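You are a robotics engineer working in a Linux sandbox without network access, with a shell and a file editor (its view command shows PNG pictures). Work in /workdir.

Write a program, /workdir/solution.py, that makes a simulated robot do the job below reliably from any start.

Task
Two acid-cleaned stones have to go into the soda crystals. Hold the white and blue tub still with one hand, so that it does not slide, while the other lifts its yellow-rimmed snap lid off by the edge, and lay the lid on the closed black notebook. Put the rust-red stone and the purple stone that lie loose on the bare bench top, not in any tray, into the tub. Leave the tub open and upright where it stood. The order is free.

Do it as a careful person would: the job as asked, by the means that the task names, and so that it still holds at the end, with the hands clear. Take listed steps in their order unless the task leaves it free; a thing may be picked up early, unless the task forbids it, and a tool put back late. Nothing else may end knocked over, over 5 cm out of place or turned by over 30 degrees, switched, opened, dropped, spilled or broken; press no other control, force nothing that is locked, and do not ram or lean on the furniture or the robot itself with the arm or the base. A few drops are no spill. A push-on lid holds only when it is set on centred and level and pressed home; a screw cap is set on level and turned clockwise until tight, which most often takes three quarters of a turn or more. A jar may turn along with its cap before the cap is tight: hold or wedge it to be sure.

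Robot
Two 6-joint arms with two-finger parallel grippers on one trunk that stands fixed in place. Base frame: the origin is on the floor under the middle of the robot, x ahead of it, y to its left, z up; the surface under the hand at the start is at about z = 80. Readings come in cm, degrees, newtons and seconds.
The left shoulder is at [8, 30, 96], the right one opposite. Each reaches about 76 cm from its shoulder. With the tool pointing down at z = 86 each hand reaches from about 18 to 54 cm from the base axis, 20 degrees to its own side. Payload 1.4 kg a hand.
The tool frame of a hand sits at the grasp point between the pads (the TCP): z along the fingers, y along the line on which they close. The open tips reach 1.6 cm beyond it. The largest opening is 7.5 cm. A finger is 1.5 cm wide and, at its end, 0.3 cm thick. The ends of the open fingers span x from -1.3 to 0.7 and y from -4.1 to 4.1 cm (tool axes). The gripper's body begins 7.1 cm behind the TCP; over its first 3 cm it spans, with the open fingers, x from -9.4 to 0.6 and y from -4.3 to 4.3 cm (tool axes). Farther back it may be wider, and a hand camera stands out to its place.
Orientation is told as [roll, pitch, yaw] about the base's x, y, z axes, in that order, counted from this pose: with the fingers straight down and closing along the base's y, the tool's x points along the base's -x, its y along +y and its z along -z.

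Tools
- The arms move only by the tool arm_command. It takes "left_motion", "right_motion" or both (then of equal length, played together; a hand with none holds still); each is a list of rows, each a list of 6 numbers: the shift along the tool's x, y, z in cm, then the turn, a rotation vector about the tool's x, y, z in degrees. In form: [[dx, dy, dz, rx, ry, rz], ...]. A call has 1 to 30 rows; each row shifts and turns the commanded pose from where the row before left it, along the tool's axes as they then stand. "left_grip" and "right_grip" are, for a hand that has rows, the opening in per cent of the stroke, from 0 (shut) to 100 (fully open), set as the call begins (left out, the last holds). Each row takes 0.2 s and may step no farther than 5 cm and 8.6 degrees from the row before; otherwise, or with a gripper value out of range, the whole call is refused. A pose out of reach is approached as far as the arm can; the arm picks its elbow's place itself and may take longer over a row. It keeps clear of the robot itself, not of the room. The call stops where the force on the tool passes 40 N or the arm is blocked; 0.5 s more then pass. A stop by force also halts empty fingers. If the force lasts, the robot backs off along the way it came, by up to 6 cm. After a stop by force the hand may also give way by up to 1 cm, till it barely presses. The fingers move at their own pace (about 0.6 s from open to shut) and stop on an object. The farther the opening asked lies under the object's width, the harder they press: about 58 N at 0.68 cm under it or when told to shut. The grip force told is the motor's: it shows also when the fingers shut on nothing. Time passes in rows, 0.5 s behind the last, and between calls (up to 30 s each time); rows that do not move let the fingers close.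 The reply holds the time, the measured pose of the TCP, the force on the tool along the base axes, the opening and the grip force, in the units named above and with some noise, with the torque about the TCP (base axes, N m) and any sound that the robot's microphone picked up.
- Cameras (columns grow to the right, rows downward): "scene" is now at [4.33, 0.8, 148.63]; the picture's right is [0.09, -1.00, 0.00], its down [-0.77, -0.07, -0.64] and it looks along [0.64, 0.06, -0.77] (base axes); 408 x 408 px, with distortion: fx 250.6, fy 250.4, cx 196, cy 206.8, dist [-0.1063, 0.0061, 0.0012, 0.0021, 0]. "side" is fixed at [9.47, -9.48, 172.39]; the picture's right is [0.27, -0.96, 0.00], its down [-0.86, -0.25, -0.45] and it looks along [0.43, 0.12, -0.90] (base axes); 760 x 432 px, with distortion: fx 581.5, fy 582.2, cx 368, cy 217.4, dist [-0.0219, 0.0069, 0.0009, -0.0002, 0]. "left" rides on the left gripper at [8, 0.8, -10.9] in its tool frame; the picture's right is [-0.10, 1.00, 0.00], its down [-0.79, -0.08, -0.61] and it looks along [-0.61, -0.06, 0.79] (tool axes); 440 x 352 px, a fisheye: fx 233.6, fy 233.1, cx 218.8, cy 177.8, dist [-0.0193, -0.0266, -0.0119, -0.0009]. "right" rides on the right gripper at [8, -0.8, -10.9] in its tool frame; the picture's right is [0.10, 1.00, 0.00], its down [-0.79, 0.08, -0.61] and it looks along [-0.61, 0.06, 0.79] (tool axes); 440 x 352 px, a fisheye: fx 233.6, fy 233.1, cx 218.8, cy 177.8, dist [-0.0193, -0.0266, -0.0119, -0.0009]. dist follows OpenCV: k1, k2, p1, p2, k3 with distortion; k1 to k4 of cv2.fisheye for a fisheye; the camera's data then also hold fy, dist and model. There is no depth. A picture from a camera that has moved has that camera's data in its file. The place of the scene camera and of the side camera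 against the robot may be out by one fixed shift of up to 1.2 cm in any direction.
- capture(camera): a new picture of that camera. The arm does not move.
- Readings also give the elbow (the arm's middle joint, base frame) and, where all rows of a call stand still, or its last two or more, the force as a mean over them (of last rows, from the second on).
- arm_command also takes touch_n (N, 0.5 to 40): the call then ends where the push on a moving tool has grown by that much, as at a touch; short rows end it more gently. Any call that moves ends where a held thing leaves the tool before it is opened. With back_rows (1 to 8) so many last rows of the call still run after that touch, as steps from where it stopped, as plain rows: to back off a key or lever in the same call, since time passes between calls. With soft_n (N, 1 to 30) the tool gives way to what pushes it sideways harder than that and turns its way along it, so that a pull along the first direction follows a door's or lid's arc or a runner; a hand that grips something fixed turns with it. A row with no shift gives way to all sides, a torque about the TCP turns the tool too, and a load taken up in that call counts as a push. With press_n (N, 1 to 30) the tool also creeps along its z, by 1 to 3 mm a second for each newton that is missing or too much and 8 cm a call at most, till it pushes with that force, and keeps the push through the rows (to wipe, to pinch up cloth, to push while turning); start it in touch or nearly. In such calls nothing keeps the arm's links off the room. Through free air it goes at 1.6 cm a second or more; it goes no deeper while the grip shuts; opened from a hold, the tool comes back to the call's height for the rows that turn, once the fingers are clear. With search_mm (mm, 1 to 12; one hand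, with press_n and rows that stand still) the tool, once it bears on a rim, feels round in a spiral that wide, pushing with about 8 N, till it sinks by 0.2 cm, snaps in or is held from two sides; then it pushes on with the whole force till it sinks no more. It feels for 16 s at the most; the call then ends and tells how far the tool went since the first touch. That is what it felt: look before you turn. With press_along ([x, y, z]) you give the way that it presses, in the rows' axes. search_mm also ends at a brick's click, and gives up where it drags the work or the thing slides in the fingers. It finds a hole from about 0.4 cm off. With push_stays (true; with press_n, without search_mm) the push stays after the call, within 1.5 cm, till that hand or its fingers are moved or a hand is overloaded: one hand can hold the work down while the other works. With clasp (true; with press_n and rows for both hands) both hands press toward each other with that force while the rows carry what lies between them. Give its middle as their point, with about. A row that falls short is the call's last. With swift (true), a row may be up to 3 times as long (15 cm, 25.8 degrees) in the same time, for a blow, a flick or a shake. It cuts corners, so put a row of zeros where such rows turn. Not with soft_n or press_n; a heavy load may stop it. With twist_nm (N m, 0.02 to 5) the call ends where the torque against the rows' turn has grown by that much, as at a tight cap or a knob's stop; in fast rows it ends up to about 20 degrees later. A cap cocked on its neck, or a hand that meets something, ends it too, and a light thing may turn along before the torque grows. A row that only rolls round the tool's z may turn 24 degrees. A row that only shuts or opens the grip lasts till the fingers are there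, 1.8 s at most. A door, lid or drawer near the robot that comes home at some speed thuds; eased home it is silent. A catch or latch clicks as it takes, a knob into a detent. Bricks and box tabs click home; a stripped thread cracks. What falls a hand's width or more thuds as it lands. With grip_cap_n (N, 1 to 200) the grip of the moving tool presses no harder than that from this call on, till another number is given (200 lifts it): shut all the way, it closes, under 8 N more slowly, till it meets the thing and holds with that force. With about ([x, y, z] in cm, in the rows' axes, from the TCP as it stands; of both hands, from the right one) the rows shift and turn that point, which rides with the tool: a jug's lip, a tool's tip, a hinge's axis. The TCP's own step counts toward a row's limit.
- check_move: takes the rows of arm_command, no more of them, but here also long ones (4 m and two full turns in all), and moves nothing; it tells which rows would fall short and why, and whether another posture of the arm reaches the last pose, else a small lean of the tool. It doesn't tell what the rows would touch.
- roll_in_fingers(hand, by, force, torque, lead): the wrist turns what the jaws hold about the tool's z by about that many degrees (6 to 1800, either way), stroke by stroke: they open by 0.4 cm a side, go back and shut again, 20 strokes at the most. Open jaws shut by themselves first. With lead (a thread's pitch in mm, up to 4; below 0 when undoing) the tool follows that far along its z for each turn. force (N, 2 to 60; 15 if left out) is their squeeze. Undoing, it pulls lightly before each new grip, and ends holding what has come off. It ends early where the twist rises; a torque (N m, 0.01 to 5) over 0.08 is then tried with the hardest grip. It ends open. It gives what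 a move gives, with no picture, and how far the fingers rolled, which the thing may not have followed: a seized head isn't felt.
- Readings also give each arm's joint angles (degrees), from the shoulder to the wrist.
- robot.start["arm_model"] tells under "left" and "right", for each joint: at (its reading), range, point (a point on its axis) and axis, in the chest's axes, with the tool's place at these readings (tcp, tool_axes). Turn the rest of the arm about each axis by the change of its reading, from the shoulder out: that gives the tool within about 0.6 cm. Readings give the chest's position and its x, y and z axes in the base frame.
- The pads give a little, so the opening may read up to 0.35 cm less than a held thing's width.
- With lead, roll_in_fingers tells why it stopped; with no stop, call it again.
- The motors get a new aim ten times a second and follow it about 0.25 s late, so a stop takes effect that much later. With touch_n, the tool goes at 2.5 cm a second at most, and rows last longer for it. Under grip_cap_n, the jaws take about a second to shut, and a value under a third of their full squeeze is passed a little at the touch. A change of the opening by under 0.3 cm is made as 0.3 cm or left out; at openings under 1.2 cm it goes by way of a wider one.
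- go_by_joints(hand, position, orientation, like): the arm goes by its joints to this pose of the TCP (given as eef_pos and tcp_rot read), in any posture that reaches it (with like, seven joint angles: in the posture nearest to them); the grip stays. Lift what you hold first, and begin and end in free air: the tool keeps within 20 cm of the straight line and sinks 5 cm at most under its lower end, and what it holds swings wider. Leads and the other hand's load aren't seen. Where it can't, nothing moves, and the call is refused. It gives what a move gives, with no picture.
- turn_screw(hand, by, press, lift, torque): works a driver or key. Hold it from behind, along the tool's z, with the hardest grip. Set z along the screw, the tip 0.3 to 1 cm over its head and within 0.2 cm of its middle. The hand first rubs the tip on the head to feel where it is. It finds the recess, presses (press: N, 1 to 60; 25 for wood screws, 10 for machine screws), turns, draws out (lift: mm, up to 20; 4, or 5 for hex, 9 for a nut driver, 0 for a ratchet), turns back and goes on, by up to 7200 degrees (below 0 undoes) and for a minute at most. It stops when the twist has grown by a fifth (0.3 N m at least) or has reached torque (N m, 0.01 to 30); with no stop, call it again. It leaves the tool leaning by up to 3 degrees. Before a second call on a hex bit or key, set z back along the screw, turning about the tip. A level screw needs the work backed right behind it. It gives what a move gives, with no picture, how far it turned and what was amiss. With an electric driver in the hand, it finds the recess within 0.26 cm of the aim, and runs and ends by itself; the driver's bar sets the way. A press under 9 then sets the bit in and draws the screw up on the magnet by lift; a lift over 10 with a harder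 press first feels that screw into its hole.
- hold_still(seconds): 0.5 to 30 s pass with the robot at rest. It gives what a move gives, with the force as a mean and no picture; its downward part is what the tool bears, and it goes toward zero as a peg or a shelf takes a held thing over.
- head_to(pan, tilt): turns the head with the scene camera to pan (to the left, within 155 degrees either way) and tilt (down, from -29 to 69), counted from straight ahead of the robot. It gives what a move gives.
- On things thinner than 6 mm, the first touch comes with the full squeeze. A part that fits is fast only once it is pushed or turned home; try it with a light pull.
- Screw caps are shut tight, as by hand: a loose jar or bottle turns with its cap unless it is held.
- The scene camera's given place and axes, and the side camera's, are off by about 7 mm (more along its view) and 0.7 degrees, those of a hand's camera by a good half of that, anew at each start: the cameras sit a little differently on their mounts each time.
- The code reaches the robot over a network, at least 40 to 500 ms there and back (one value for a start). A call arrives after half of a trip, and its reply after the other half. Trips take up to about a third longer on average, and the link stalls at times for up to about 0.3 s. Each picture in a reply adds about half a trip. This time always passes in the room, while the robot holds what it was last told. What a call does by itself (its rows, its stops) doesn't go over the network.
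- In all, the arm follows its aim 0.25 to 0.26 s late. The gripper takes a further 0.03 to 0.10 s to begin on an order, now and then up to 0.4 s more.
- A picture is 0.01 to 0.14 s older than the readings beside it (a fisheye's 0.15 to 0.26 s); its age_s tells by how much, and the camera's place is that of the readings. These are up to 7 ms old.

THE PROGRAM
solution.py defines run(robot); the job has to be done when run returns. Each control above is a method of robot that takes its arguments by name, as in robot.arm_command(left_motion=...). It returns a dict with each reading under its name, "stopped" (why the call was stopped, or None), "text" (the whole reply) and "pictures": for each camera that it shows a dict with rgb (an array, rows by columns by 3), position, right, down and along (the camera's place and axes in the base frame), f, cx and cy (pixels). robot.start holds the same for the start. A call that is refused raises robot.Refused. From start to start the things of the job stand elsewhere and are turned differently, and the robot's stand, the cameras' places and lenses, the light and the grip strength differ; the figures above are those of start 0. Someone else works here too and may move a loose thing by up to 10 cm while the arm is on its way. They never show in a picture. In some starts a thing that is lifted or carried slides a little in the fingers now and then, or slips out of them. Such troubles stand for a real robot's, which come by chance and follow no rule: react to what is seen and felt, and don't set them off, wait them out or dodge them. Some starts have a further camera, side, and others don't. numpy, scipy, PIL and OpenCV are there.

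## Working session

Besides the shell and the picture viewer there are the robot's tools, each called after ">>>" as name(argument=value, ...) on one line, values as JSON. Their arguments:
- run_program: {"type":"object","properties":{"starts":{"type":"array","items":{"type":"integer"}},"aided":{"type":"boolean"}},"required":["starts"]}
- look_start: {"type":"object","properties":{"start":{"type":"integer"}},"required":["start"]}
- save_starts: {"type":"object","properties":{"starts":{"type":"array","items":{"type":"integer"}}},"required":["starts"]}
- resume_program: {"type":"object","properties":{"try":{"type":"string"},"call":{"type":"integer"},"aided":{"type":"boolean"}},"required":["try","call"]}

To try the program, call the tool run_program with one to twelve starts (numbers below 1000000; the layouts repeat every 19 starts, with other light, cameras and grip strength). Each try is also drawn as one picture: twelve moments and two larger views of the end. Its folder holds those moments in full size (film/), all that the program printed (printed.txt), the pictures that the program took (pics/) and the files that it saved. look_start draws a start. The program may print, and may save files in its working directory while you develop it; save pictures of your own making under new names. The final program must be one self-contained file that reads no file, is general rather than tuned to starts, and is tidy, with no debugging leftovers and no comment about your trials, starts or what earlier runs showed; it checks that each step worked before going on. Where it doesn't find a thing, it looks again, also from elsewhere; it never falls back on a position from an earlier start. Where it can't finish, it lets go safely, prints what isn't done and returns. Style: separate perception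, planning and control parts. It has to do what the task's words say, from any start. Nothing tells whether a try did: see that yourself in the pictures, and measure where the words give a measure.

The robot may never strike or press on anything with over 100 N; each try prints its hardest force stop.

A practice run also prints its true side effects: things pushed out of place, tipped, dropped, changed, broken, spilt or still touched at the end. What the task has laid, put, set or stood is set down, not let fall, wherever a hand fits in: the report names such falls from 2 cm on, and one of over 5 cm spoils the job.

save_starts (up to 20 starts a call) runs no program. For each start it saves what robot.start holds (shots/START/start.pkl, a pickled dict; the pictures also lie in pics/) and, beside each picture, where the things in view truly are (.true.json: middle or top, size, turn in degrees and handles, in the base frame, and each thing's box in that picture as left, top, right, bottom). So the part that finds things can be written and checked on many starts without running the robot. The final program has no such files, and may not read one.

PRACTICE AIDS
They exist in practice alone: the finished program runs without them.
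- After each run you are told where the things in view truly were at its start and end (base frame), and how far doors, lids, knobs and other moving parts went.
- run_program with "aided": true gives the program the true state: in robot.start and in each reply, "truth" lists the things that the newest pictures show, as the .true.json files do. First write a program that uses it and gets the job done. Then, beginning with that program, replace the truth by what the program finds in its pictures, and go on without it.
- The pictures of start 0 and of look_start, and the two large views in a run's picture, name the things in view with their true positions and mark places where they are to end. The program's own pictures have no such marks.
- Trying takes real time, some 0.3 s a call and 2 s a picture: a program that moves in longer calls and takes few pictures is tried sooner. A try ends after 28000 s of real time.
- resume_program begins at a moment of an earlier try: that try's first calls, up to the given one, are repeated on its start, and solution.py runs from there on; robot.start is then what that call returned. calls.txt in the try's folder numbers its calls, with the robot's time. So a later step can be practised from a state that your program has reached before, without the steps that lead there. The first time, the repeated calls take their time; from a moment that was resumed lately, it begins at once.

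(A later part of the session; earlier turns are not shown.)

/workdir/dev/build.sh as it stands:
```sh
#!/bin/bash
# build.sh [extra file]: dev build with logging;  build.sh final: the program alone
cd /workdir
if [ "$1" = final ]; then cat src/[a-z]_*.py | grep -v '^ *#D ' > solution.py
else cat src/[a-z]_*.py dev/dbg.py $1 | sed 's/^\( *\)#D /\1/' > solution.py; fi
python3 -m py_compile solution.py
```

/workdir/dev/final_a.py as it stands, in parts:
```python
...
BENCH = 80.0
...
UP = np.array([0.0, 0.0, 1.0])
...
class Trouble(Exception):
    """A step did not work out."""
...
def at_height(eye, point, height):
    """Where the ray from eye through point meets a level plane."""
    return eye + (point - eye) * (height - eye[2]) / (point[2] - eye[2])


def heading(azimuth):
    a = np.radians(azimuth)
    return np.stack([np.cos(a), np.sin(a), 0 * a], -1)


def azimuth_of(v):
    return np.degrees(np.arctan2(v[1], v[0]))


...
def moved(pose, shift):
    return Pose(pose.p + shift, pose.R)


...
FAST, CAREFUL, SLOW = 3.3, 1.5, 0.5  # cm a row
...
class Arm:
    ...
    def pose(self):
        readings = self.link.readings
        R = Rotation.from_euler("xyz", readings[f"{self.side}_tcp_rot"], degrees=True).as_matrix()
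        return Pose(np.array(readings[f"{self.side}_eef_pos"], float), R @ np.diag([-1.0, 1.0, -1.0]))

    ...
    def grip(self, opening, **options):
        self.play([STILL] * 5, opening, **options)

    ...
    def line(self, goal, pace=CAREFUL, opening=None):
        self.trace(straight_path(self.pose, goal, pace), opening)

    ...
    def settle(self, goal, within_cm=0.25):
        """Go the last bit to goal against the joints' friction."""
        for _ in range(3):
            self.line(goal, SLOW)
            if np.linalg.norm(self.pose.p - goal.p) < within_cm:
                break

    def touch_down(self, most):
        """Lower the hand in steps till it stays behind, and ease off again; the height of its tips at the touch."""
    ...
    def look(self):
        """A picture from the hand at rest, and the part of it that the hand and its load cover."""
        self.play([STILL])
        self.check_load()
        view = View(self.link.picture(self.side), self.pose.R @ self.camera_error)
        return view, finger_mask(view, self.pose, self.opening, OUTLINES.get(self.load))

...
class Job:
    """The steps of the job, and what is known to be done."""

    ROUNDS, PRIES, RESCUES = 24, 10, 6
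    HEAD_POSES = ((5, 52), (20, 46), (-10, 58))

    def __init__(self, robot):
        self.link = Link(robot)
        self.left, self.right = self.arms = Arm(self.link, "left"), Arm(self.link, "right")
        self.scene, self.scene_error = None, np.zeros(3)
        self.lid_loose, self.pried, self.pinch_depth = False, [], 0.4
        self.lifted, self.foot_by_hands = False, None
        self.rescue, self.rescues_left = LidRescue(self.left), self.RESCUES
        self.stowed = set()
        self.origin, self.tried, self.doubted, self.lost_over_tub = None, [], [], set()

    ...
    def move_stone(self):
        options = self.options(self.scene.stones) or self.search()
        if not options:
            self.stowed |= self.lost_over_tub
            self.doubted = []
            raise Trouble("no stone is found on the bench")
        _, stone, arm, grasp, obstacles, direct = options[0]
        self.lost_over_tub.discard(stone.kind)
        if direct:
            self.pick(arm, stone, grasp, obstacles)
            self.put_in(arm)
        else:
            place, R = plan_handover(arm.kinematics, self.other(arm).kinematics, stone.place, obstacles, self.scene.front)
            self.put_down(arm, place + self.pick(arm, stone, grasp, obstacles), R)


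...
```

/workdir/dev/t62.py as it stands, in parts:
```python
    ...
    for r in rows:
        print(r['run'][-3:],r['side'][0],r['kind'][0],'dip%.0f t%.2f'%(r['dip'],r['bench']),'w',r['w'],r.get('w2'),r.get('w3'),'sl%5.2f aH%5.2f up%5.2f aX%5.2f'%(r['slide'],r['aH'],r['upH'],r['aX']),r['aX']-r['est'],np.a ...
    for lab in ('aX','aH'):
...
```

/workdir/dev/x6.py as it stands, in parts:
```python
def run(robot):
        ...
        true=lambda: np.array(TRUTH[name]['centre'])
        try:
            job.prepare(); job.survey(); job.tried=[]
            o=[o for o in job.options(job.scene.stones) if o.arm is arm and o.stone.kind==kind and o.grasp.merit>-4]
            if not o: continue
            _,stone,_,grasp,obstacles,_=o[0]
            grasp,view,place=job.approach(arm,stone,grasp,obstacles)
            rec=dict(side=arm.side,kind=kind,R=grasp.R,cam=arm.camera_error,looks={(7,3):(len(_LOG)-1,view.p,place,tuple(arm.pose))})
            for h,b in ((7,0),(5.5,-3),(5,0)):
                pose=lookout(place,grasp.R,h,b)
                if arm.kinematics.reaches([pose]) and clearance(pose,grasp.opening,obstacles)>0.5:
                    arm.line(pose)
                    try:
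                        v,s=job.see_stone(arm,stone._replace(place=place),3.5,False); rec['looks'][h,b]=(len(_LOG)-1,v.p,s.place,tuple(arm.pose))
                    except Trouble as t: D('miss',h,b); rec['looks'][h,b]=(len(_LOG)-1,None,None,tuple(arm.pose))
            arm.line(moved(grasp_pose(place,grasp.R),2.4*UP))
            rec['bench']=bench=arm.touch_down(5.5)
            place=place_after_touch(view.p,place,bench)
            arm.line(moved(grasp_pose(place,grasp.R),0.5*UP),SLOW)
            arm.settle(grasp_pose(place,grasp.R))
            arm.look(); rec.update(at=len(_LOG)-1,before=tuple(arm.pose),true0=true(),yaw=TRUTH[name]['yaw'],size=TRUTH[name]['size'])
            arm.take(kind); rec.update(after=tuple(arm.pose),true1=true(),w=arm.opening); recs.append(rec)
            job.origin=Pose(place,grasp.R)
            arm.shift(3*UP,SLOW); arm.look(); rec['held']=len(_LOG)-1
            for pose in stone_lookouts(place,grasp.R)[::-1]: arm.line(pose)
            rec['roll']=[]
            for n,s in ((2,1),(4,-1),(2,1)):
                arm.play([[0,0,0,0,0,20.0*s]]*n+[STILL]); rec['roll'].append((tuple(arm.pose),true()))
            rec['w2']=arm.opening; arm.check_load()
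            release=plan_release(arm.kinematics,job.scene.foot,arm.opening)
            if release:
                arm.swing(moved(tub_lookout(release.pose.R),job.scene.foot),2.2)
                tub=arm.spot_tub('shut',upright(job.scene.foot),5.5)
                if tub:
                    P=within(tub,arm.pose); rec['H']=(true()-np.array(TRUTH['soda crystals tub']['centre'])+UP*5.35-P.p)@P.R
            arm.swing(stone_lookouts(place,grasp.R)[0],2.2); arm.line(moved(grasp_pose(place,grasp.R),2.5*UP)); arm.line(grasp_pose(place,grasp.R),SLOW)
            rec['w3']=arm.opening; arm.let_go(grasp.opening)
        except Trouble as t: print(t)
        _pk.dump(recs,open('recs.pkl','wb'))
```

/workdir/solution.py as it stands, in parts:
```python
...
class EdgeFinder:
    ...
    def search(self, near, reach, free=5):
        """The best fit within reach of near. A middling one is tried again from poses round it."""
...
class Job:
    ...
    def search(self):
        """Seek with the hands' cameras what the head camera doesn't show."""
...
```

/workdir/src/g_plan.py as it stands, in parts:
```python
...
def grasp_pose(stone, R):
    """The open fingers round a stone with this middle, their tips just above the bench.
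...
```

```bash
cd /workdir; cp dev/final_a.py solution.py; sed -i "s/,\[k for k in r\['looks'\] if/,np.array(r.get('down',())),[k for k in r['looks'] if/; s/K=((7,3),(7,0),(5.5,-3),(5,0))/K=((7,3),(7,0),(5,0))/" dev/t62.py; python3 dev/t62.py
```

```text
139 l r dip52 t81.94 w 4.09 4.09 4.09 sl-0.24 aH 0.62 up 1.10 aX-0.08 [ 0.27 -0.25  0.07] [0.46 3.  ] 
139 r r dip52 t79.77 w 4.4 4.37 4.34 sl-0.20 aH  nan up  nan aX 0.08 [0.53 0.36 0.35] [0.03 4.1 ] 
139 r p dip46 t79.67 w 3.5 3.5 3.42 sl-0.21 aH  nan up  nan aX-0.01 [1.06 0.53 0.44] [0.07 3.4 ] 
206 l r dip46 t80.17 w 3.47 3.47 None sl-0.01 aH 1.17 up 0.77 aX 0.74 [1.93 1.23 0.98] [0.1 3.4] 
206 r r dip68 t80.59 w 3.22 3.22 3.22 sl-0.13 aH 0.74 up 1.16 aX 0.13 [-0.16 -0.29 -0.03] [0.06 7.5 ] 
206 r p dip41 t81.88 w 3.39 3.28 None sl-0.51 aH-0.35 up 0.83 aX-1.51 [-0.65 -1.1  -1.19] [0.09 2.6 ] 
209 l r dip68 t79.94 w 3.27 3.27 3.19 sl-0.04 aH 1.55 up 0.96 aX 1.24 [1.11 1.12 1.12] [0.  2.3] 
209 l p dip60 t79.60 w 3.61 3.5 3.5 sl-0.31 aH 0.59 up 1.08 aX 0.34 [1.15 0.59 0.54] [0.07 4.9 ] 
209 r r dip52 t81.38 w 3.38 3.27 None sl 0.59 aH  nan up  nan aX 0.66 [1.04 0.71 0.86] [0.31 2.2 ] 
209 r p dip60 t80.99 w 4.26 4.26 4.22 sl-0.22 aH 0.35 up 1.03 aX-0.19 [-0.45 -0.47 -0.3 ] [0.04 3.6 ] 
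234 l r dip46 t81.67 w 3.57 3.24 3.24 sl-0.61 aH-0.15 up 0.86 aX-1.22 [-1.01 -1.38 -0.83] [0.03 3.2 ] 
234 r r dip52 t79.77 w 4.53 4.53 4.41 sl-0.05 aH  nan up  nan aX 0.09 [0.89 0.38 0.72] [0.06 3.7 ] 
234 r p dip46 t79.70 w 3.51 3.51 3.51 sl-0.11 aH  nan up  nan aX-0.18 [0.57 0.39 0.36] [0.06 4.5 ] 
238 l p dip52 t79.11 w 3.91 3.8 3.8 sl 0.05 aH 0.27 up 1.10 aX 0.29 [1.59 0.96 1.06] [0.1 3.5] 
238 r r dip68 t79.98 w 4.44 4.44 4.39 sl 0.02 aH 0.42 up 0.78 aX 0.26 [0.51 0.26 0.38] [0.1 4.5] 
238 r p dip68 t79.97 w 4.21 4.21 4.21 sl-0.08 aH 0.52 up 1.07 aX 0.30 [0.63 0.37 0.36] [0.04 4.7 ] 
240 l r dip68 t79.35 w 3.57 3.53 3.46 sl-0.77 aH 0.77 up 0.96 aX 0.80 [1.29 0.63 0.73] [0.04 6.1 ] 
240 l p dip60 t79.11 w 3.88 3.88 3.88 sl-0.22 aH 0.97 up 1.03 aX 0.85 [1.54 1.27 1.26] [-0.01  2.  ] 
240 r r dip68 t80.57 w 4.45 4.41 4.41 sl-0.12 aH 0.88 up 0.97 aX 0.20 [-1.67 -0.18 -0.03] [0.1 5.9] 
240 r p dip68 t80.85 w 4.1 4.1 4.1 sl-0.26 aH 0.30 up 1.03 aX-0.25 [-0.25 -0.92 -0.4 ] [0.03 2.5 ] 
245 l r dip60 t80.41 w 4.44 4.44 4.44 sl-0.26 aH 0.39 up 1.06 aX-0.10 [-0.26 -0.01 -0.27] [0.14 3.4 ] 
245 r r dip68 t79.66 w 3.44 3.44 3.44 sl-0.28 aH 1.24 up 1.01 aX 1.32 [1.44 1.21 1.21] [0.02 4.2 ] 
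245 r p dip52 t79.34 w 4.06 None None sl-0.30 aH  nan up  nan aX  nan [nan nan nan] [0.  3.9] 
aX now mean 0.17 sd 0.65 [0.5  0.25 0.34] [0.91 0.74 0.64] 22 [0.91 0.74 0.64]
aH now mean 0.60 sd 0.47 [0.83 0.6  0.69] [0.77 0.56 0.45] 17 [0.77 0.56 0.45]
```

```bash
cd /workdir; for r in 043 045 047 048 049 050 055; do f=$(ls runs/${r}_*/solution.py | head -1); echo "$r: $(grep -c 'def stone_middle' $f) $(grep -h 'tcp = stone' $f | tr -s ' ') | $(grep -h 'BENCH + 0.2 - bench\|- bench' $f | tr -s ' ')"; done; python3 - <<'E'
import glob,re,numpy as np
for run in ('047','048','049','050','055','063'):
    rows=[]
    for f in sorted(glob.glob(f'/workdir/runs/{run}_*/dbg.txt')):
        cur=None
        for l in open(f):
            m=re.search(r'\] pick (.)',l)
            if m: cur=dict(k=m[1]); rows.append(cur)
            if cur is None: continue
            m=re.search(r'\] touch ([\d.]+)',l)
            if m and 't' not in cur: cur['t']=float(m[1])
            m=re.search(r'\] held ([\d.]+) ([\d.]+)',l)
            if m: cur['w']=float(m[2])
    rows=[r for r in rows if 'w' in r and 't' in r]
    print(run,len(rows),'failed',[(r['k'],r['t']) for r in rows if r['w']<1.8])
    for lo,hi in ((77,79.7),(79.7,80.1),(80.1,80.7),(80.7,84)):
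        print('   purple',lo,hi,sorted(r['w'] for r in rows if r['k']=='p' and lo<=r['t']<hi))
E
```

```text
043: 1  tcp = stone - R @ HELD_STONE | 
045: 1  tcp = stone - R @ HELD_STONE | 
047: 0  tcp = stone - R @ HELD_STONE | 
048: 1  tcp = stone + 0.7 * heading(azimuth_of(R[:, 2])) - R @ HELD_STONE | 
049: 1  tcp = stone + 0.7 * heading(azimuth_of(R[:, 2])) - R @ HELD_STONE |  return place + 0.9 * np.clip(BENCH + 0.2 - bench, -0.5, 1.2) * heading(azimuth_of(place - eye))
050: 1  tcp = stone + 0.7 * heading(azimuth_of(R[:, 2])) - R @ HELD_STONE |  return place + 0.9 * np.clip(BENCH + 0.2 - bench, -0.5, 1.2) * heading(azimuth_of(place - eye))
055: 1  tcp = stone + 0.7 * heading(azimuth_of(R[:, 2])) - R @ HELD_STONE |  return place + 0.9 * np.clip(BENCH + 0.2 - bench, -0.5, 1.2) * heading(azimuth_of(place - eye))
047 37 failed [('p', 80.21), ('p', 80.22), ('p', 79.45), ('r', 79.94), ('r', 79.74), ('r', 79.75), ('r', 81.4), ('p', 82.33), ('p', 82.34), ('p', 80.41), ('p', 80.54)]
   purple 77 79.7 [0.0, 3.1, 3.42, 3.48, 3.48]
   purple 79.7 80.1 [3.38, 3.4, 3.44, 3.91]
   purple 80.1 80.7 [0.0, 0.0, 0.0, 0.0, 2.81, 3.96, 4.05, 4.07, 4.22]
   purple 80.7 84 [0.0, 0.0, 3.33]
048 29 failed [('p', 80.77), ('p', 80.98)]
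   purple 77 79.7 [2.91, 3.0, 3.35, 3.97]
   purple 79.7 80.1 [3.33, 3.57, 3.72, 4.03]
   purple 80.1 80.7 [3.35, 3.5, 3.67, 4.03]
   purple 80.7 84 [0.0, 0.0, 3.9, 3.97]
049 25 failed []
   purple 77 79.7 [3.15, 3.48, 3.5]
   purple 79.7 80.1 [3.42, 3.5, 3.5]
   purple 80.1 80.7 [3.34, 3.37, 3.98, 4.0, 4.03, 4.04]
   purple 80.7 84 [3.07, 4.06]
050 28 failed [('r', 81.22)]
   purple 77 79.7 [3.17, 3.43, 3.46, 3.48]
   purple 79.7 80.1 [3.36, 3.37, 3.46, 3.86, 4.02]
   purple 80.1 80.7 [3.09, 3.47, 4.1]
   purple 80.7 84 [3.98, 4.12]
055 28 failed []
   purple 77 79.7 [3.3, 3.32, 3.52, 3.52, 3.65]
   purple 79.7 80.1 [3.46, 3.46, 4.1]
   purple 80.1 80.7 [3.37, 4.05, 4.09, 4.15]
   purple 80.7 84 [3.37, 4.11, 4.11]
063 7 failed []
   purple 77 79.7 [3.38, 3.84]
   purple 79.7 80.1 [3.81]
   purple 80.1 80.7 []
   purple 80.7 84 []
```

```bash
cd /workdir; for d in runs/069_*; do mv $d/recs.pkl $d/recs_b.pkl; done; python3 - <<'E'
s=open('/workdir/dev/x6.py').read()
a=s.index("            for h,b in"); b=s.index("            arm.look(); rec.update(at=")
s=s[:a]+'''            arm.line(moved(grasp_pose(place,grasp.R),2.4*UP))
            rec['bench']=bench=arm.touch_down(5.5)
            ahead=heading(azimuth_of(grasp.R[:,2]))
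            place=at_height(view.p,place,bench+1.4)+0.6*np.clip(80-bench,-0.75,1.0)*ahead
            arm.line(moved(grasp_pose(place,grasp.R),0.5*UP),SLOW)
            rec['probe']=[]
            def feel(offset,least):
                arm.settle(grasp_pose(place+offset*ahead,grasp.R)); arm.grip(least); w=arm.opening
                rec['probe'].append((w,job.link.readings[arm.side+'_grip_force'],(arm.pose.p-grasp_pose(place,grasp.R).p)@ahead,(true()-t0)@ahead))
                arm.grip(min(max(w,3.5)+1.5,grasp.opening)); return w
            t0=true(); w0=feel(0,0.0)
            if w0<1.8: raise Trouble('empty')
            far,near=feel(0.7,w0-0.3),feel(-0.7,w0-0.3)
            rec['shift']=np.clip(2*(far-near),-0.7,0.7); place=place+rec['shift']*ahead
            arm.settle(grasp_pose(place,grasp.R))
'''+s[b:]
s=s.replace("recs.append(rec)","recs.append(rec); rec['probe'].append((arm.opening,0,(arm.pose.p-grasp_pose(place,grasp.R).p)@ahead+rec['shift'],(true()-t0)@ahead))")
s=s.replace("arm.look(); rec.update(at=","rec.update(at=")
open('/workdir/dev/x8.py','w').write(s)
E
cat > dev/t64.py <<'E'
from t62 import *
first=[];last=[]
for r in rows:
    P=np.array(r['probe']); a=r['aX']+r['slide']; rel=P[:,3]-P[:,2]; A=a+rel-rel[-1]; first.append(A[0]); last.append(a)
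    print(r['run'][-3:],r['side'][0],r['kind'][0],'d%.0f t%.1f'%(r['dip'],r['bench']),'w',P[:,0],r.get('w3'),'hand',P[:,2],'a',A,'aH %.2f'%(r['aH']+r['slide']))
print(np.nanmean(first),np.nanstd(first),np.nanmean(last),np.nanstd(last))
E
dev/build.sh dev/x8.py
```

```text
(no output)
```

>>> run_program(starts=[245,234,206,209,238,139,240], aided=true)

```text
start 245: the program ran to its end; ended at 234 s after 163 calls; force stops 0; side effects: none; picture: runs/070_start245/film.png
truly, at the start (base frame, cm): soda crystals tub middle [42.3, 13.0, 85.4], turned 176.0 degrees; field-found jasper middle [46.5, -10.2, 81.4], turned -144.0 degrees; field-found fluorite middle [64.1, -12.4, 81.4], turned 164.0 degrees; notebook middle [52.0, 35.0, 80.6], turned -90.0 degrees; lid middle [42.3, 13.0, 90.6], turned 176.0 degrees; microfibre cloth middle [53.1, -55.1, 80.3], its own corners [[36.5, -38.1, 80.3], [36.3, -70.5, 80.4], [68.6, -71.3, 80.3], [68.8, -39.0, 80.5]], 100% lying open; green stilbite note middle [71.2, 28.4, 80.8], its own corners [[69.0, 31.4, 80.8], [68.9, 25.6, 80.8], [74.1, 26.7, 80.8], [73.8, 30.5, 80.8]], 100% lying open; peach stilbite on basalt middle [71.8, 28.2, 82.0], turned -90.0 degrees; red agate geode middle [71.5, 35.5, 81.9], turned -90.0 degrees; nail brush middle [71.0, -41.0, 81.7], turned -80.0 degrees; green bismuth note middle [72.4, 22.0, 80.8], its own corners [[70.1, 24.3, 80.9], [69.6, 20.1, 80.8], [74.8, 19.3, 80.8], [74.6, 24.8, 80.8]], 100% lying open; narrow geode half middle [72.6, 38.2, 81.7], turned -90.0 degrees; bismuth crystal middle [72.2, 20.6, 81.6], turned -90.0 degrees; dark blue dyed geode half middle [71.1, 44.9, 81.7], turned -90.0 degrees; big amethyst cluster middle [71.2, 12.7, 82.9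], turned -90.0 degrees; pink geodes note middle [72.5, 45.3, 80.8], its own corners [[69.6, 47.6, 80.8], [70.4, 42.7, 80.8], [74.7, 42.7, 80.8], [75.5, 47.6, 80.8]], 100% lying open
truly, at the end (base frame, cm): soda crystals tub middle [42.3, 13.0, 85.4], turned 176.0 degrees; field-found jasper middle [46.5, -10.7, 81.4], turned -153.0 degrees; field-found fluorite middle [65.0, -12.4, 81.4], turned -165.0 degrees; porcelain streak plate middle [74.0, -7.0, 80.3], turned -90.0 degrees; steel pin magnet middle [74.0, -19.0, 81.3], turned -90.0 degrees; field-found quartz middle [89.6, -10.4, 81.8], turned -90.0 degrees; pale amethyst middle [75.9, 10.9, 82.9], turned -90.0 degrees; big amethyst cluster middle [71.2, 12.7, 82.9], turned -90.0 degrees; small dark amethyst middle [78.3, 10.1, 81.8], turned -90.0 degrees; white plastic tray middle [93.0, -15.0, 81.2], turned -90.0 degrees; nail brush middle [71.0, -41.0, 81.7], turned -80.0 degrees; grey and purple jasper middle [81.9, 12.2, 82.2], turned -90.0 degrees; long dark amethyst middle [75.5, 15.9, 82.4], turned -90.0 degrees; pink jasper note middle [85.4, 12.2, 80.8], its own corners [[83.0, 14.9, 80.8], [84.0, 8.6, 80.8], [87.9, 10.2, 80.8], [88.5, 13.8, 80.8]], 100% lying open; field-found agate middle [96.4, -19.4, 81.8], turned -90.0 degrees; lid middle [42.3, 13.0, 90.6], turned 176.0 degrees

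start 234: the program ran to its end; ended at 288 s after 153 calls; force stops 0; side effects: none; picture: runs/070_start234/film.png
truly, at the start (base frame, cm): soda crystals tub middle [64.0, 15.7, 85.4], turned 73.0 degrees; field-found jasper middle [58.4, 1.6, 81.4], turned 88.0 degrees; field-found fluorite middle [68.9, -12.8, 81.4], turned 9.0 degrees; notebook middle [57.0, 35.0, 80.6], turned -90.0 degrees; lid middle [64.0, 15.7, 90.6], turned 73.0 degrees; microfibre cloth middle [58.1, -55.1, 80.3], its own corners [[41.5, -38.1, 80.3], [41.3, -70.5, 80.4], [73.6, -71.3, 80.3], [73.8, -39.0, 80.5]], 100% lying open; green stilbite note middle [76.2, 28.4, 80.8], its own corners [[74.0, 31.4, 80.8], [73.9, 25.6, 80.8], [79.1, 26.7, 80.8], [78.8, 30.5, 80.8]], 100% lying open; small bismuth bar middle [75.3, 19.9, 81.2], turned -90.0 degrees; peach stilbite on basalt middle [76.8, 28.2, 82.0], turned -90.0 degrees; red agate geode middle [76.5, 35.5, 81.9], turned -90.0 degrees; nail brush middle [76.0, -41.0, 81.7], turned -80.0 degrees; green bismuth note middle [77.4, 22.0, 80.8], its own corners [[75.1, 24.3, 80.9], [74.6, 20.1, 80.8], [79.8, 19.3, 80.8], [79.6, 24.8, 80.8]], 100% lying open; narrow geode half middle [77.6, 38.2, 81.7], turned -90.0 degrees; bismuth crystal middle [77.2, 20.6, 81.6], turned -90.0 degrees; dark blue dyed geode half middle [76.1, 44.9, 81.7], turned -90.0 degrees; big amethyst cluster middle [76.2, 12.7, 82.9], turned -90.0 degrees
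truly, at the end (base frame, cm): soda crystals tub middle [64.0, 15.7, 85.4], turned 73.0 degrees; field-found jasper middle [57.7, 1.6, 81.4], turned 117.0 degrees; field-found fluorite middle [69.1, -12.8, 81.4], turned 13.0 degrees; steel pin magnet middle [79.0, -19.0, 81.3], turned -90.0 degrees; porcelain streak plate middle [79.0, -7.0, 80.3], turned -90.0 degrees; field-found quartz middle [94.6, -10.4, 81.8], turned -90.0 degrees; big amethyst cluster middle [76.2, 12.7, 82.9], turned -90.0 degrees; pale amethyst middle [80.9, 10.9, 82.9], turned -90.0 degrees; small dark amethyst middle [83.3, 10.1, 81.8], turned -90.0 degrees; nail brush middle [76.0, -41.0, 81.7], turned -80.0 degrees; white plastic tray middle [98.0, -15.0, 81.2], turned -90.0 degrees; lid middle [64.0, 15.7, 90.6], turned 73.0 degrees; long dark amethyst middle [80.5, 15.9, 82.4], turned -90.0 degrees; grey and purple jasper middle [86.9, 12.2, 82.2], turned -90.0 degrees; notebook middle [57.0, 35.0, 80.6], turned -90.0 degrees; field-found agate middle [101.4, -19.4, 81.8], turned -90.0 degrees

start 206: the program ran to its end; ended at 253 s after 159 calls; force stops 0; side effects: none; picture: runs/070_start206/film.png
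truly, at the start (base frame, cm): soda crystals tub middle [43.9, 0.2, 85.4], turned 39.0 degrees; field-found jasper middle [48.9, -12.2, 81.4], turned -157.0 degrees; field-found fluorite middle [62.3, -3.4, 81.4], turned 168.0 degrees; notebook middle [47.0, 30.0, 80.6], turned -90.0 degrees; red agate geode middle [66.5, 30.5, 81.9], turned -90.0 degrees; green stilbite note middle [66.2, 23.4, 80.8], its own corners [[64.0, 26.4, 80.8], [63.9, 20.6, 80.8], [69.1, 21.7, 80.8], [68.8, 25.5, 80.8]], 100% lying open; peach stilbite on basalt middle [66.8, 23.2, 82.0], turned -90.0 degrees; narrow geode half middle [67.6, 33.2, 81.7], turned -90.0 degrees; dark blue dyed geode half middle [66.1, 39.9, 81.7], turned -90.0 degrees; lid middle [43.9, 0.2, 90.6], turned 39.0 degrees; small bismuth bar middle [65.3, 14.9, 81.2], turned -90.0 degrees; pink geodes note middle [67.5, 40.3, 80.8], its own corners [[64.6, 42.6, 80.8], [65.4, 37.7, 80.8], [69.7, 37.7, 80.8], [70.5, 42.6, 80.8]], 100% lying open; steel pin magnet middle [69.0, -24.0, 81.3], turned -90.0 degrees; green bismuth note middle [67.4, 17.0, 80.8], its own corners [[65.1, 19.3, 80.9], [64.6, 15.1, 80.8], [69.8, 14.3, 80.8], [69.6, 19.8, 80.8]], 100% lying open; nail brush middle [66.0, -46.0, 81.7], turned -80.0 degrees; bismuth crystal middle [67.2, 15.6, 81.6], turned -90.0 degrees
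truly, at the end (base frame, cm): soda crystals tub middle [43.9, 0.2, 85.4], turned 39.0 degrees; field-found jasper middle [49.7, -12.9, 81.4], turned -156.0 degrees; field-found fluorite middle [63.8, -3.1, 81.4], turned -164.0 degrees; porcelain streak plate middle [69.0, -12.0, 80.3], turned -90.0 degrees; big amethyst cluster middle [66.2, 7.7, 82.9], turned -90.0 degrees; pale amethyst middle [70.9, 5.9, 82.9], turned -90.0 degrees; small dark amethyst middle [73.3, 5.1, 81.8], turned -90.0 degrees; long dark amethyst middle [70.5, 10.9, 82.4], turned -90.0 degrees; grey and purple jasper middle [76.9, 7.2, 82.2], turned -90.0 degrees; small bismuth bar middle [65.3, 14.9, 81.2], turned -90.0 degrees; bismuth crystal middle [67.2, 15.6, 81.6], turned -90.0 degrees; lid middle [43.9, 0.2, 90.6], turned 39.0 degrees; green bismuth note middle [67.4, 17.0, 80.8], its own corners [[65.1, 19.3, 80.9], [64.6, 15.1, 80.8], [69.8, 14.3, 80.8], [69.6, 19.8, 80.8]], 100% lying open; pink jasper note middle [80.4, 7.2, 80.8], its own corners [[78.0, 9.9, 80.8], [79.0, 3.6, 80.8], [82.9, 5.2, 80.8], [83.5, 8.8, 80.8]], 100% lying open; steel pin magnet middle [69.0, -24.0, 81.3], turned -90.0 degrees; alabaster slab middle [70.9, 17.0, 81.4], turned -90.0 degrees

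start 209: the program ran to its end; ended at 277 s after 188 calls; force stops 0; side effects: none; picture: runs/070_start209/film.png
truly, at the start (base frame, cm): soda crystals tub middle [44.2, 16.5, 85.4], turned 25.0 degrees; field-found jasper middle [51.2, 4.4, 81.4], turned -169.0 degrees; field-found fluorite middle [54.9, -4.7, 81.4], turned 132.0 degrees; lid middle [44.2, 16.5, 90.6], turned 25.0 degrees; notebook middle [47.0, 40.0, 80.6], turned -90.0 degrees; microfibre cloth middle [48.1, -50.1, 80.3], its own corners [[31.5, -33.1, 80.3], [31.3, -65.5, 80.4], [63.6, -66.3, 80.3], [63.8, -34.0, 80.5]], 100% lying open; small bismuth bar middle [65.3, 24.9, 81.2], turned -90.0 degrees; nail brush middle [66.0, -36.0, 81.7], turned -80.0 degrees; green stilbite note middle [66.2, 33.4, 80.8], its own corners [[64.0, 36.4, 80.8], [63.9, 30.6, 80.8], [69.1, 31.7, 80.8], [68.8, 35.5, 80.8]], 100% lying open; peach stilbite on basalt middle [66.8, 33.2, 82.0], turned -90.0 degrees; green bismuth note middle [67.4, 27.0, 80.8], its own corners [[65.1, 29.3, 80.9], [64.6, 25.1, 80.8], [69.8, 24.3, 80.8], [69.6, 29.8, 80.8]], 100% lying open; bismuth crystal middle [67.2, 25.6, 81.6], turned -90.0 degrees; red agate geode middle [66.5, 40.5, 81.9], turned -90.0 degrees; big amethyst cluster middle [66.2, 17.7, 82.9], turned -90.0 degrees; narrow geode half middle [67.6, 43.2, 81.7], turned -90.0 degrees; alabaster slab middle [70.9, 27.0, 81.4], turned -90.0 degrees
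truly, at the end (base frame, cm): soda crystals tub middle [44.2, 16.5, 85.4], turned 25.0 degrees; field-found jasper middle [52.7, 7.1, 81.4], turned -99.0 degrees; field-found fluorite middle [54.8, -4.7, 81.4], turned 139.0 degrees; porcelain streak plate middle [69.0, -2.0, 80.3], turned -90.0 degrees; steel pin magnet middle [69.0, -14.0, 81.3], turned -90.0 degrees; lid middle [44.2, 16.5, 90.6], turned 25.0 degrees; big amethyst cluster middle [66.2, 17.7, 82.9], turned -90.0 degrees; pale amethyst middle [70.9, 15.9, 82.9], turned -90.0 degrees; small dark amethyst middle [73.3, 15.1, 81.8], turned -90.0 degrees; field-found quartz middle [84.6, -5.4, 81.8], turned -90.0 degrees; long dark amethyst middle [70.5, 20.9, 82.4], turned -90.0 degrees; grey and purple jasper middle [76.9, 17.2, 82.2], turned -90.0 degrees; small bismuth bar middle [65.3, 24.9, 81.2], turned -90.0 degrees; bismuth crystal middle [67.2, 25.6, 81.6], turned -90.0 degrees; nail brush middle [66.0, -36.0, 81.7], turned -80.0 degrees; pink jasper note middle [80.4, 17.2, 80.8], its own corners [[78.0, 19.9, 80.8], [79.0, 13.6, 80.8], [82.9, 15.2, 80.8], [83.5, 18.8, 80.8]], 100% lying open
empty

start 238: the program ran to its end; ended at 255 s after 164 calls; force stops 0; side effects: none; picture: runs/070_start238/film.png
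truly, at the start (base frame, cm): soda crystals tub middle [50.5, 13.0, 85.4], turned 133.0 degrees; field-found jasper middle [55.6, -19.7, 81.4], turned -109.0 degrees; field-found fluorite middle [54.9, -7.2, 81.4], turned 121.0 degrees; notebook middle [52.0, 30.0, 80.6], turned -90.0 degrees; lid middle [50.5, 13.0, 90.6], turned 133.0 degrees; red agate geode middle [71.5, 30.5, 81.9], turned -90.0 degrees; green stilbite note middle [71.2, 23.4, 80.8], its own corners [[69.0, 26.4, 80.8], [68.9, 20.6, 80.8], [74.1, 21.7, 80.8], [73.8, 25.5, 80.8]], 100% lying open; dark blue dyed geode half middle [71.1, 39.9, 81.7], turned -90.0 degrees; peach stilbite on basalt middle [71.8, 23.2, 82.0], turned -90.0 degrees; narrow geode half middle [72.6, 33.2, 81.7], turned -90.0 degrees; microfibre cloth middle [53.1, -60.1, 80.3], its own corners [[36.5, -43.1, 80.3], [36.3, -75.5, 80.4], [68.6, -76.3, 80.3], [68.8, -44.0, 80.5]], 100% lying open; steel pin magnet middle [74.0, -24.0, 81.3], turned -90.0 degrees; pink geodes note middle [72.5, 40.3, 80.8], its own corners [[69.6, 42.6, 80.8], [70.4, 37.7, 80.8], [74.7, 37.7, 80.8], [75.5, 42.6, 80.8]], 100% lying open; nail brush middle [71.0, -46.0, 81.7], turned -80.0 degrees; green bismuth note middle [72.4, 17.0, 80.8], its own corners [[70.1, 19.3, 80.9], [69.6, 15.1, 80.8], [74.8, 14.3, 80.8], [74.6, 19.8, 80.8]], 100% lying open; bismuth crystal middle [72.2, 15.6, 81.6], turned -90.0 degrees
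truly, at the end (base frame, cm): soda crystals tub middle [50.5, 13.0, 85.4], turned 133.0 degrees; field-found jasper middle [55.9, -19.7, 81.4], turned -106.0 degrees; field-found fluorite middle [55.5, -7.5, 81.4], turned 132.0 degrees; porcelain streak plate middle [74.0, -12.0, 80.3], turned -90.0 degrees; big amethyst cluster middle [71.2, 7.7, 82.9], turned -90.0 degrees; lid middle [50.5, 13.0, 90.6], turned 133.0 degrees; pale amethyst middle [75.9, 5.9, 82.9], turned -90.0 degrees; steel pin magnet middle [74.0, -24.0, 81.3], turned -90.0 degrees; small dark amethyst middle [78.3, 5.1, 81.8], turned -90.0 degrees; long dark amethyst middle [75.5, 10.9, 82.4], turned -90.0 degrees; bismuth crystal middle [72.2, 15.6, 81.6], turned -90.0 degrees; green bismuth note middle [72.4, 17.0, 80.8], its own corners [[70.1, 19.3, 80.9], [69.6, 15.1, 80.8], [74.8, 14.3, 80.8], [74.6, 19.8, 80.8]], 100% lying open; grey and purple jasper middle [81.9, 7.2, 82.2], turned -90.0 degrees; alabaster slab middle [75.9, 17.0, 81.4], turned -90.0 degrees; pink jasper note middle [85.4, 7.2, 80.8], its own corners [[83.0, 9.9, 80.8], [84.0, 3.6, 80.8], [87.9, 5.2, 80.8], [88.5, 8.8, 80.8]], 100% lying open; green magnesite note middle [77.3, 18.1, 80.8], its own corners [[74.3, 20.3, 80.9], [75.0, 15.6, 80.8], [79.0, 14.8, 80.8], [79.9, 20.7, 80.8]], 100% lying open

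start 139: the program ran to its end; ended at 240 s after 155 calls; force stops 0; side effects: none; picture: runs/070_start139/film.png
truly, at the start (base frame, cm): soda crystals tub middle [64.0, 15.7, 85.4], turned 73.0 degrees; field-found jasper middle [58.4, 1.6, 81.4], turned 88.0 degrees; field-found fluorite middle [68.9, -12.8, 81.4], turned 9.0 degrees; notebook middle [57.0, 35.0, 80.6], turned -90.0 degrees; lid middle [64.0, 15.7, 90.6], turned 73.0 degrees; microfibre cloth middle [58.1, -55.1, 80.3], its own corners [[41.5, -38.1, 80.3], [41.3, -70.5, 80.4], [73.6, -71.3, 80.3], [73.8, -39.0, 80.5]], 100% lying open; green stilbite note middle [76.2, 28.4, 80.8], its own corners [[74.0, 31.4, 80.8], [73.9, 25.6, 80.8], [79.1, 26.7, 80.8], [78.8, 30.5, 80.8]], 100% lying open; small bismuth bar middle [75.3, 19.9, 81.2], turned -90.0 degrees; peach stilbite on basalt middle [76.8, 28.2, 82.0], turned -90.0 degrees; red agate geode middle [76.5, 35.5, 81.9], turned -90.0 degrees; nail brush middle [76.0, -41.0, 81.7], turned -80.0 degrees; green bismuth note middle [77.4, 22.0, 80.8], its own corners [[75.1, 24.3, 80.9], [74.6, 20.1, 80.8], [79.8, 19.3, 80.8], [79.6, 24.8, 80.8]], 100% lying open; narrow geode half middle [77.6, 38.2, 81.7], turned -90.0 degrees; bismuth crystal middle [77.2, 20.6, 81.6], turned -90.0 degrees; dark blue dyed geode half middle [76.1, 44.9, 81.7], turned -90.0 degrees; big amethyst cluster middle [76.2, 12.7, 82.9], turned -90.0 degrees
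truly, at the end (base frame, cm): soda crystals tub middle [64.0, 15.7, 85.4], turned 73.0 degrees; field-found jasper middle [59.6, 0.4, 81.4], turned 115.0 degrees; field-found fluorite middle [69.3, -13.0, 81.4], turned 13.0 degrees; steel pin magnet middle [79.0, -19.0, 81.3], turned -90.0 degrees; porcelain streak plate middle [79.0, -7.0, 80.3], turned -90.0 degrees; field-found quartz middle [94.6, -10.4, 81.8], turned -90.0 degrees; pale amethyst middle [80.9, 10.9, 82.9], turned -90.0 degrees; big amethyst cluster middle [76.2, 12.7, 82.9], turned -90.0 degrees; small dark amethyst middle [83.3, 10.1, 81.8], turned -90.0 degrees; nail brush middle [76.0, -41.0, 81.7], turned -80.0 degrees; white plastic tray middle [98.0, -15.0, 81.2], turned -90.0 degrees; lid middle [64.0, 15.7, 90.6], turned 73.0 degrees; grey and purple jasper middle [86.9, 12.2, 82.2], turned -90.0 degrees; long dark amethyst middle [80.5, 15.9, 82.4], turned -90.0 degrees; notebook middle [57.0, 35.0, 80.6], turned -90.0 degrees; field-found agate middle [101.4, -19.4, 81.8], turned -90.0 degrees

start 240: the program ran to its end; ended at 374 s after 217 calls; force stops 0; side effects: none; picture: runs/070_start240/film.png
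truly, at the start (base frame, cm): soda crystals tub middle [44.1, 16.7, 85.4], turned 76.0 degrees; field-found jasper middle [37.5, -9.1, 81.4], turned -104.0 degrees; field-found fluorite middle [52.9, -5.7, 81.4], turned 117.0 degrees; notebook middle [47.0, 35.0, 80.6], turned -90.0 degrees; lid middle [44.1, 16.7, 90.6], turned 76.0 degrees; microfibre cloth middle [48.1, -55.1, 80.3], its own corners [[31.5, -38.1, 80.3], [31.3, -70.5, 80.4], [63.6, -71.3, 80.3], [63.8, -39.0, 80.5]], 100% lying open; green stilbite note middle [66.2, 28.4, 80.8], its own corners [[64.0, 31.4, 80.8], [63.9, 25.6, 80.8], [69.1, 26.7, 80.8], [68.8, 30.5, 80.8]], 100% lying open; peach stilbite on basalt middle [66.8, 28.2, 82.0], turned -90.0 degrees; red agate geode middle [66.5, 35.5, 81.9], turned -90.0 degrees; small bismuth bar middle [65.3, 19.9, 81.2], turned -90.0 degrees; nail brush middle [66.0, -41.0, 81.7], turned -80.0 degrees; green bismuth note middle [67.4, 22.0, 80.8], its own corners [[65.1, 24.3, 80.9], [64.6, 20.1, 80.8], [69.8, 19.3, 80.8], [69.6, 24.8, 80.8]], 100% lying open; narrow geode half middle [67.6, 38.2, 81.7], turned -90.0 degrees; bismuth crystal middle [67.2, 20.6, 81.6], turned -90.0 degrees; dark blue dyed geode half middle [66.1, 44.9, 81.7], turned -90.0 degrees; steel pin magnet middle [69.0, -19.0, 81.3], turned -90.0 degrees
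truly, at the end (base frame, cm): soda crystals tub middle [44.1, 16.7, 85.4], turned 76.0 degrees; field-found jasper middle [38.1, -10.5, 81.4], turned -73.0 degrees; field-found fluorite middle [52.9, -5.1, 81.4], turned 141.0 degrees; porcelain streak plate middle [69.0, -7.0, 80.3], turned -90.0 degrees; steel pin magnet middle [69.0, -19.0, 81.3], turned -90.0 degrees; big amethyst cluster middle [66.2, 12.7, 82.9], turned -90.0 degrees; pale amethyst middle [70.9, 10.9, 82.9], turned -90.0 degrees; small dark amethyst middle [73.3, 10.1, 81.8], turned -90.0 degrees; lid middle [44.1, 16.7, 90.6], turned 76.0 degrees; long dark amethyst middle [70.5, 15.9, 82.4], turned -90.0 degrees; small bismuth bar middle [65.3, 19.9, 81.2], turned -90.0 degrees; bismuth crystal middle [67.2, 20.6, 81.6], turned -90.0 degrees; grey and purple jasper middle [76.9, 12.2, 82.2], turned -90.0 degrees; green bismuth note middle [67.4, 22.0, 80.8], its own corners [[65.1, 24.3, 80.9], [64.6, 20.1, 80.8], [69.8, 19.3, 80.8], [69.6, 24.8, 80.8]], 100% lying open; alabaster slab middle [70.9, 22.0, 81.4], turned -90.0 degrees; field-found quartz middle [84.6, -10.4, 81.8], turned -90.0 degrees
```

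```bash
cd /workdir; cp dev/final_a.py solution.py; cd dev; python3 t64.py
```

```text
139 l r d52 t81.9 w [2.52 3.28 3.02 2.97] 2.94 hand [ 0.65  0.36 -0.6   0.81] a [-0.23  0.07  1.07  0.01] aH 1.19
139 r r d52 t79.8 w [4.65 4.51 4.56 4.56] 4.54 hand [ 0.04  0.78 -0.84  0.11] a [ 0.08 -0.72  0.86 -0.14] aH nan
139 r p d46 t79.6 w [3.47 3.42 3.5  3.44] 3.44 hand [ 0.12  0.81 -0.75 -0.04] a [-0.15 -0.81  0.79  0.08] aH nan
206 l r d46 t80.1 w [3.39 3.44 3.05 3.42] 3.42 hand [ 0.06  0.92 -1.    0.78] a [1.35 0.58 2.52 1.01] aH 1.31
206 r r d68 t80.7 w [3.39 3.11 3.42 3.39] 3.36 hand [-0.17  0.96 -1.09 -0.74] a [ 0.12 -1.01  1.    0.69] aH 1.07
206 r p d41 t82.0 w [3.89 3.7  3.61 2.94] 2.8 hand [-0.2   0.89 -0.66  0.56] a [-0.64 -1.62  0.05 -0.23] aH 1.35
209 l r d68 t79.9 w [3.19 3.19 3.27 3.19] 3.19 hand [ 0.06  0.57 -1.   -0.08] a [0.82 0.28 1.81 0.93] aH 1.05
209 l p d60 t79.6 w [3.46 3.15 3.38 3.46] 3.42 hand [ 0.02  0.98 -1.07 -0.05] a [ 0.4  -1.1   1.08  0.08] aH 0.48
209 r p d60 t80.9 w [4.26 3.95 4.26 4.18] 3.88 hand [-0.27  1.14 -0.89 -0.89] a [-0.79 -2.29 -0.35 -0.22] aH 0.82
234 l r d46 t81.7 w [3.15 2.85 3.21 3.18] 3.15 hand [ 0.12  0.93 -0.68 -0.86] a [-1.55 -2.33 -0.79 -0.66] aH 0.12
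234 r r d52 t79.8 w [4.68 4.47 4.65 4.62] 4.53 hand [ 0.03  0.97 -0.84 -0.4 ] a [ 0.06 -0.98  0.75  0.44] aH nan
234 r p d46 t79.7 w [3.45 3.36 3.51 3.45] 3.45 hand [ 0.12  0.76 -0.77 -0.16] a [-0.3  -0.91  0.65  0.06] aH nan
238 l p d52 t79.1 w [3.82 3.68 3.47 3.61] 3.52 hand [ 0.14  0.75 -0.81  0.7 ] a [ 0.3  -0.23  1.53  0.02] aH 0.16
238 r r d68 t79.9 w [4.39 4.09 4.44 4.37] 4.37 hand [-0.12  0.69 -0.76 -0.6 ] a [ 0.09 -0.72  0.69  0.73] aH 1.00
238 r p d68 t80.0 w [4.09 4.23 4.03 4.21] 4.21 hand [ 0.18  0.65 -1.09  0.46] a [ 0.22 -0.25  1.31 -0.28] aH -0.04
240 l r d68 t79.3 w [3.15 3.19 3.08 3.15] 3.12 hand [ 0.17  1.15 -0.65  0.14] a [1.24 0.19 2.05 1.19] aH 1.30
240 l p d60 t79.1 w [3.57 3.38 3.38 3.46] 3.46 hand [ 0.41  1.01 -0.65  0.5 ] a [-0.14 -0.72  1.08  0.17] aH 0.42
240 r r d68 t80.5 w [4.37 4.33 4.37 4.41] 4.41 hand [-0.06  0.75 -1.1  -0.07] a [-0.62 -1.37  0.34 -0.66] aH 0.03
240 r p d60 t80.9 w [4.22 4.26 4.18 4.22] 4.18 hand [ 0.08  0.61 -0.75  0.36] a [-0.75 -1.24  0.13 -1.21] aH -0.48
245 l r d60 t80.4 w [4.39 4.41 4.44 4.38] 4.37 hand [-0.13  0.54 -0.71  0.19] a [-0.6  -1.27 -0.09 -0.85] aH -0.37
245 r r d68 t79.6 w [3.36 3.44 3.29 3.34] 3.34 hand [ 0.19  1.03 -0.64  0.49] a [0.94 0.06 1.77 0.69] aH 0.64
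245 r p d52 t79.4 w [3.92 3.94 3.64 3.52] 3.48 hand [ 0.18  0.63 -0.94  0.92] a [ 0.49  0.07  1.93 -0.07] aH 0.07
0.015561774331452312 0.6875705970179554 0.08034297483957156 0.6082511750342743
```

```bash
cd /workdir; python3 - <<'E'
def sub(p,a,b):
    s=open(p).read(); assert s.count(a)==1,(p,a,s.count(a)); open(p,'w').write(s.replace(a,b))
sub('src/g_plan.py',"0.9 * np.clip(BENCH + 0.2 - bench, -0.5, 1.2)","0.6 * np.clip(BENCH - bench, -0.6, 1.0)")
sub('src/j_job.py',"    ROUNDS, PRIES, RESCUES = 24, 10, 6\n","    ROUNDS, PRIES, RESCUES, SEARCHES = 24, 10, 6, 5\n")
sub('src/j_job.py',"        self.stowed = set()\n","        self.stowed, self.searches_left = set(), self.SEARCHES\n")
sub('src/j_job.py','''            self.doubted = []
            raise Trouble("no stone is found on the bench")
''','''            self.doubted = []
            self.searches_left -= 1
            failure = Trouble if self.searches_left else Stuck
            raise failure("no stone is found within reach on the bench")
''')
E
dev/build.sh final; cp solution.py dev/final_b.py; diff dev/final_a.py solution.py; md5sum solution.py
```

```text
1042c1042
<     return place + 0.9 * np.clip(BENCH + 0.2 - bench, -0.5, 1.2) * heading(azimuth_of(place - eye))
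---
>     return place + 0.6 * np.clip(BENCH - bench, -0.6, 1.0) * heading(azimuth_of(place - eye))
1434c1434
<     ROUNDS, PRIES, RESCUES = 24, 10, 6
---
>     ROUNDS, PRIES, RESCUES, SEARCHES = 24, 10, 6, 5
1444c1444
<         self.stowed = set()
---
>         self.stowed, self.searches_left = set(), self.SEARCHES
1758c1758,1760
<             raise Trouble("no stone is found on the bench")
---
>             self.searches_left -= 1
>             failure = Trouble if self.searches_left else Stuck
>             raise failure("no stone is found within reach on the bench")
45447160087269fa6a35a5011eb86670  solution.py
```

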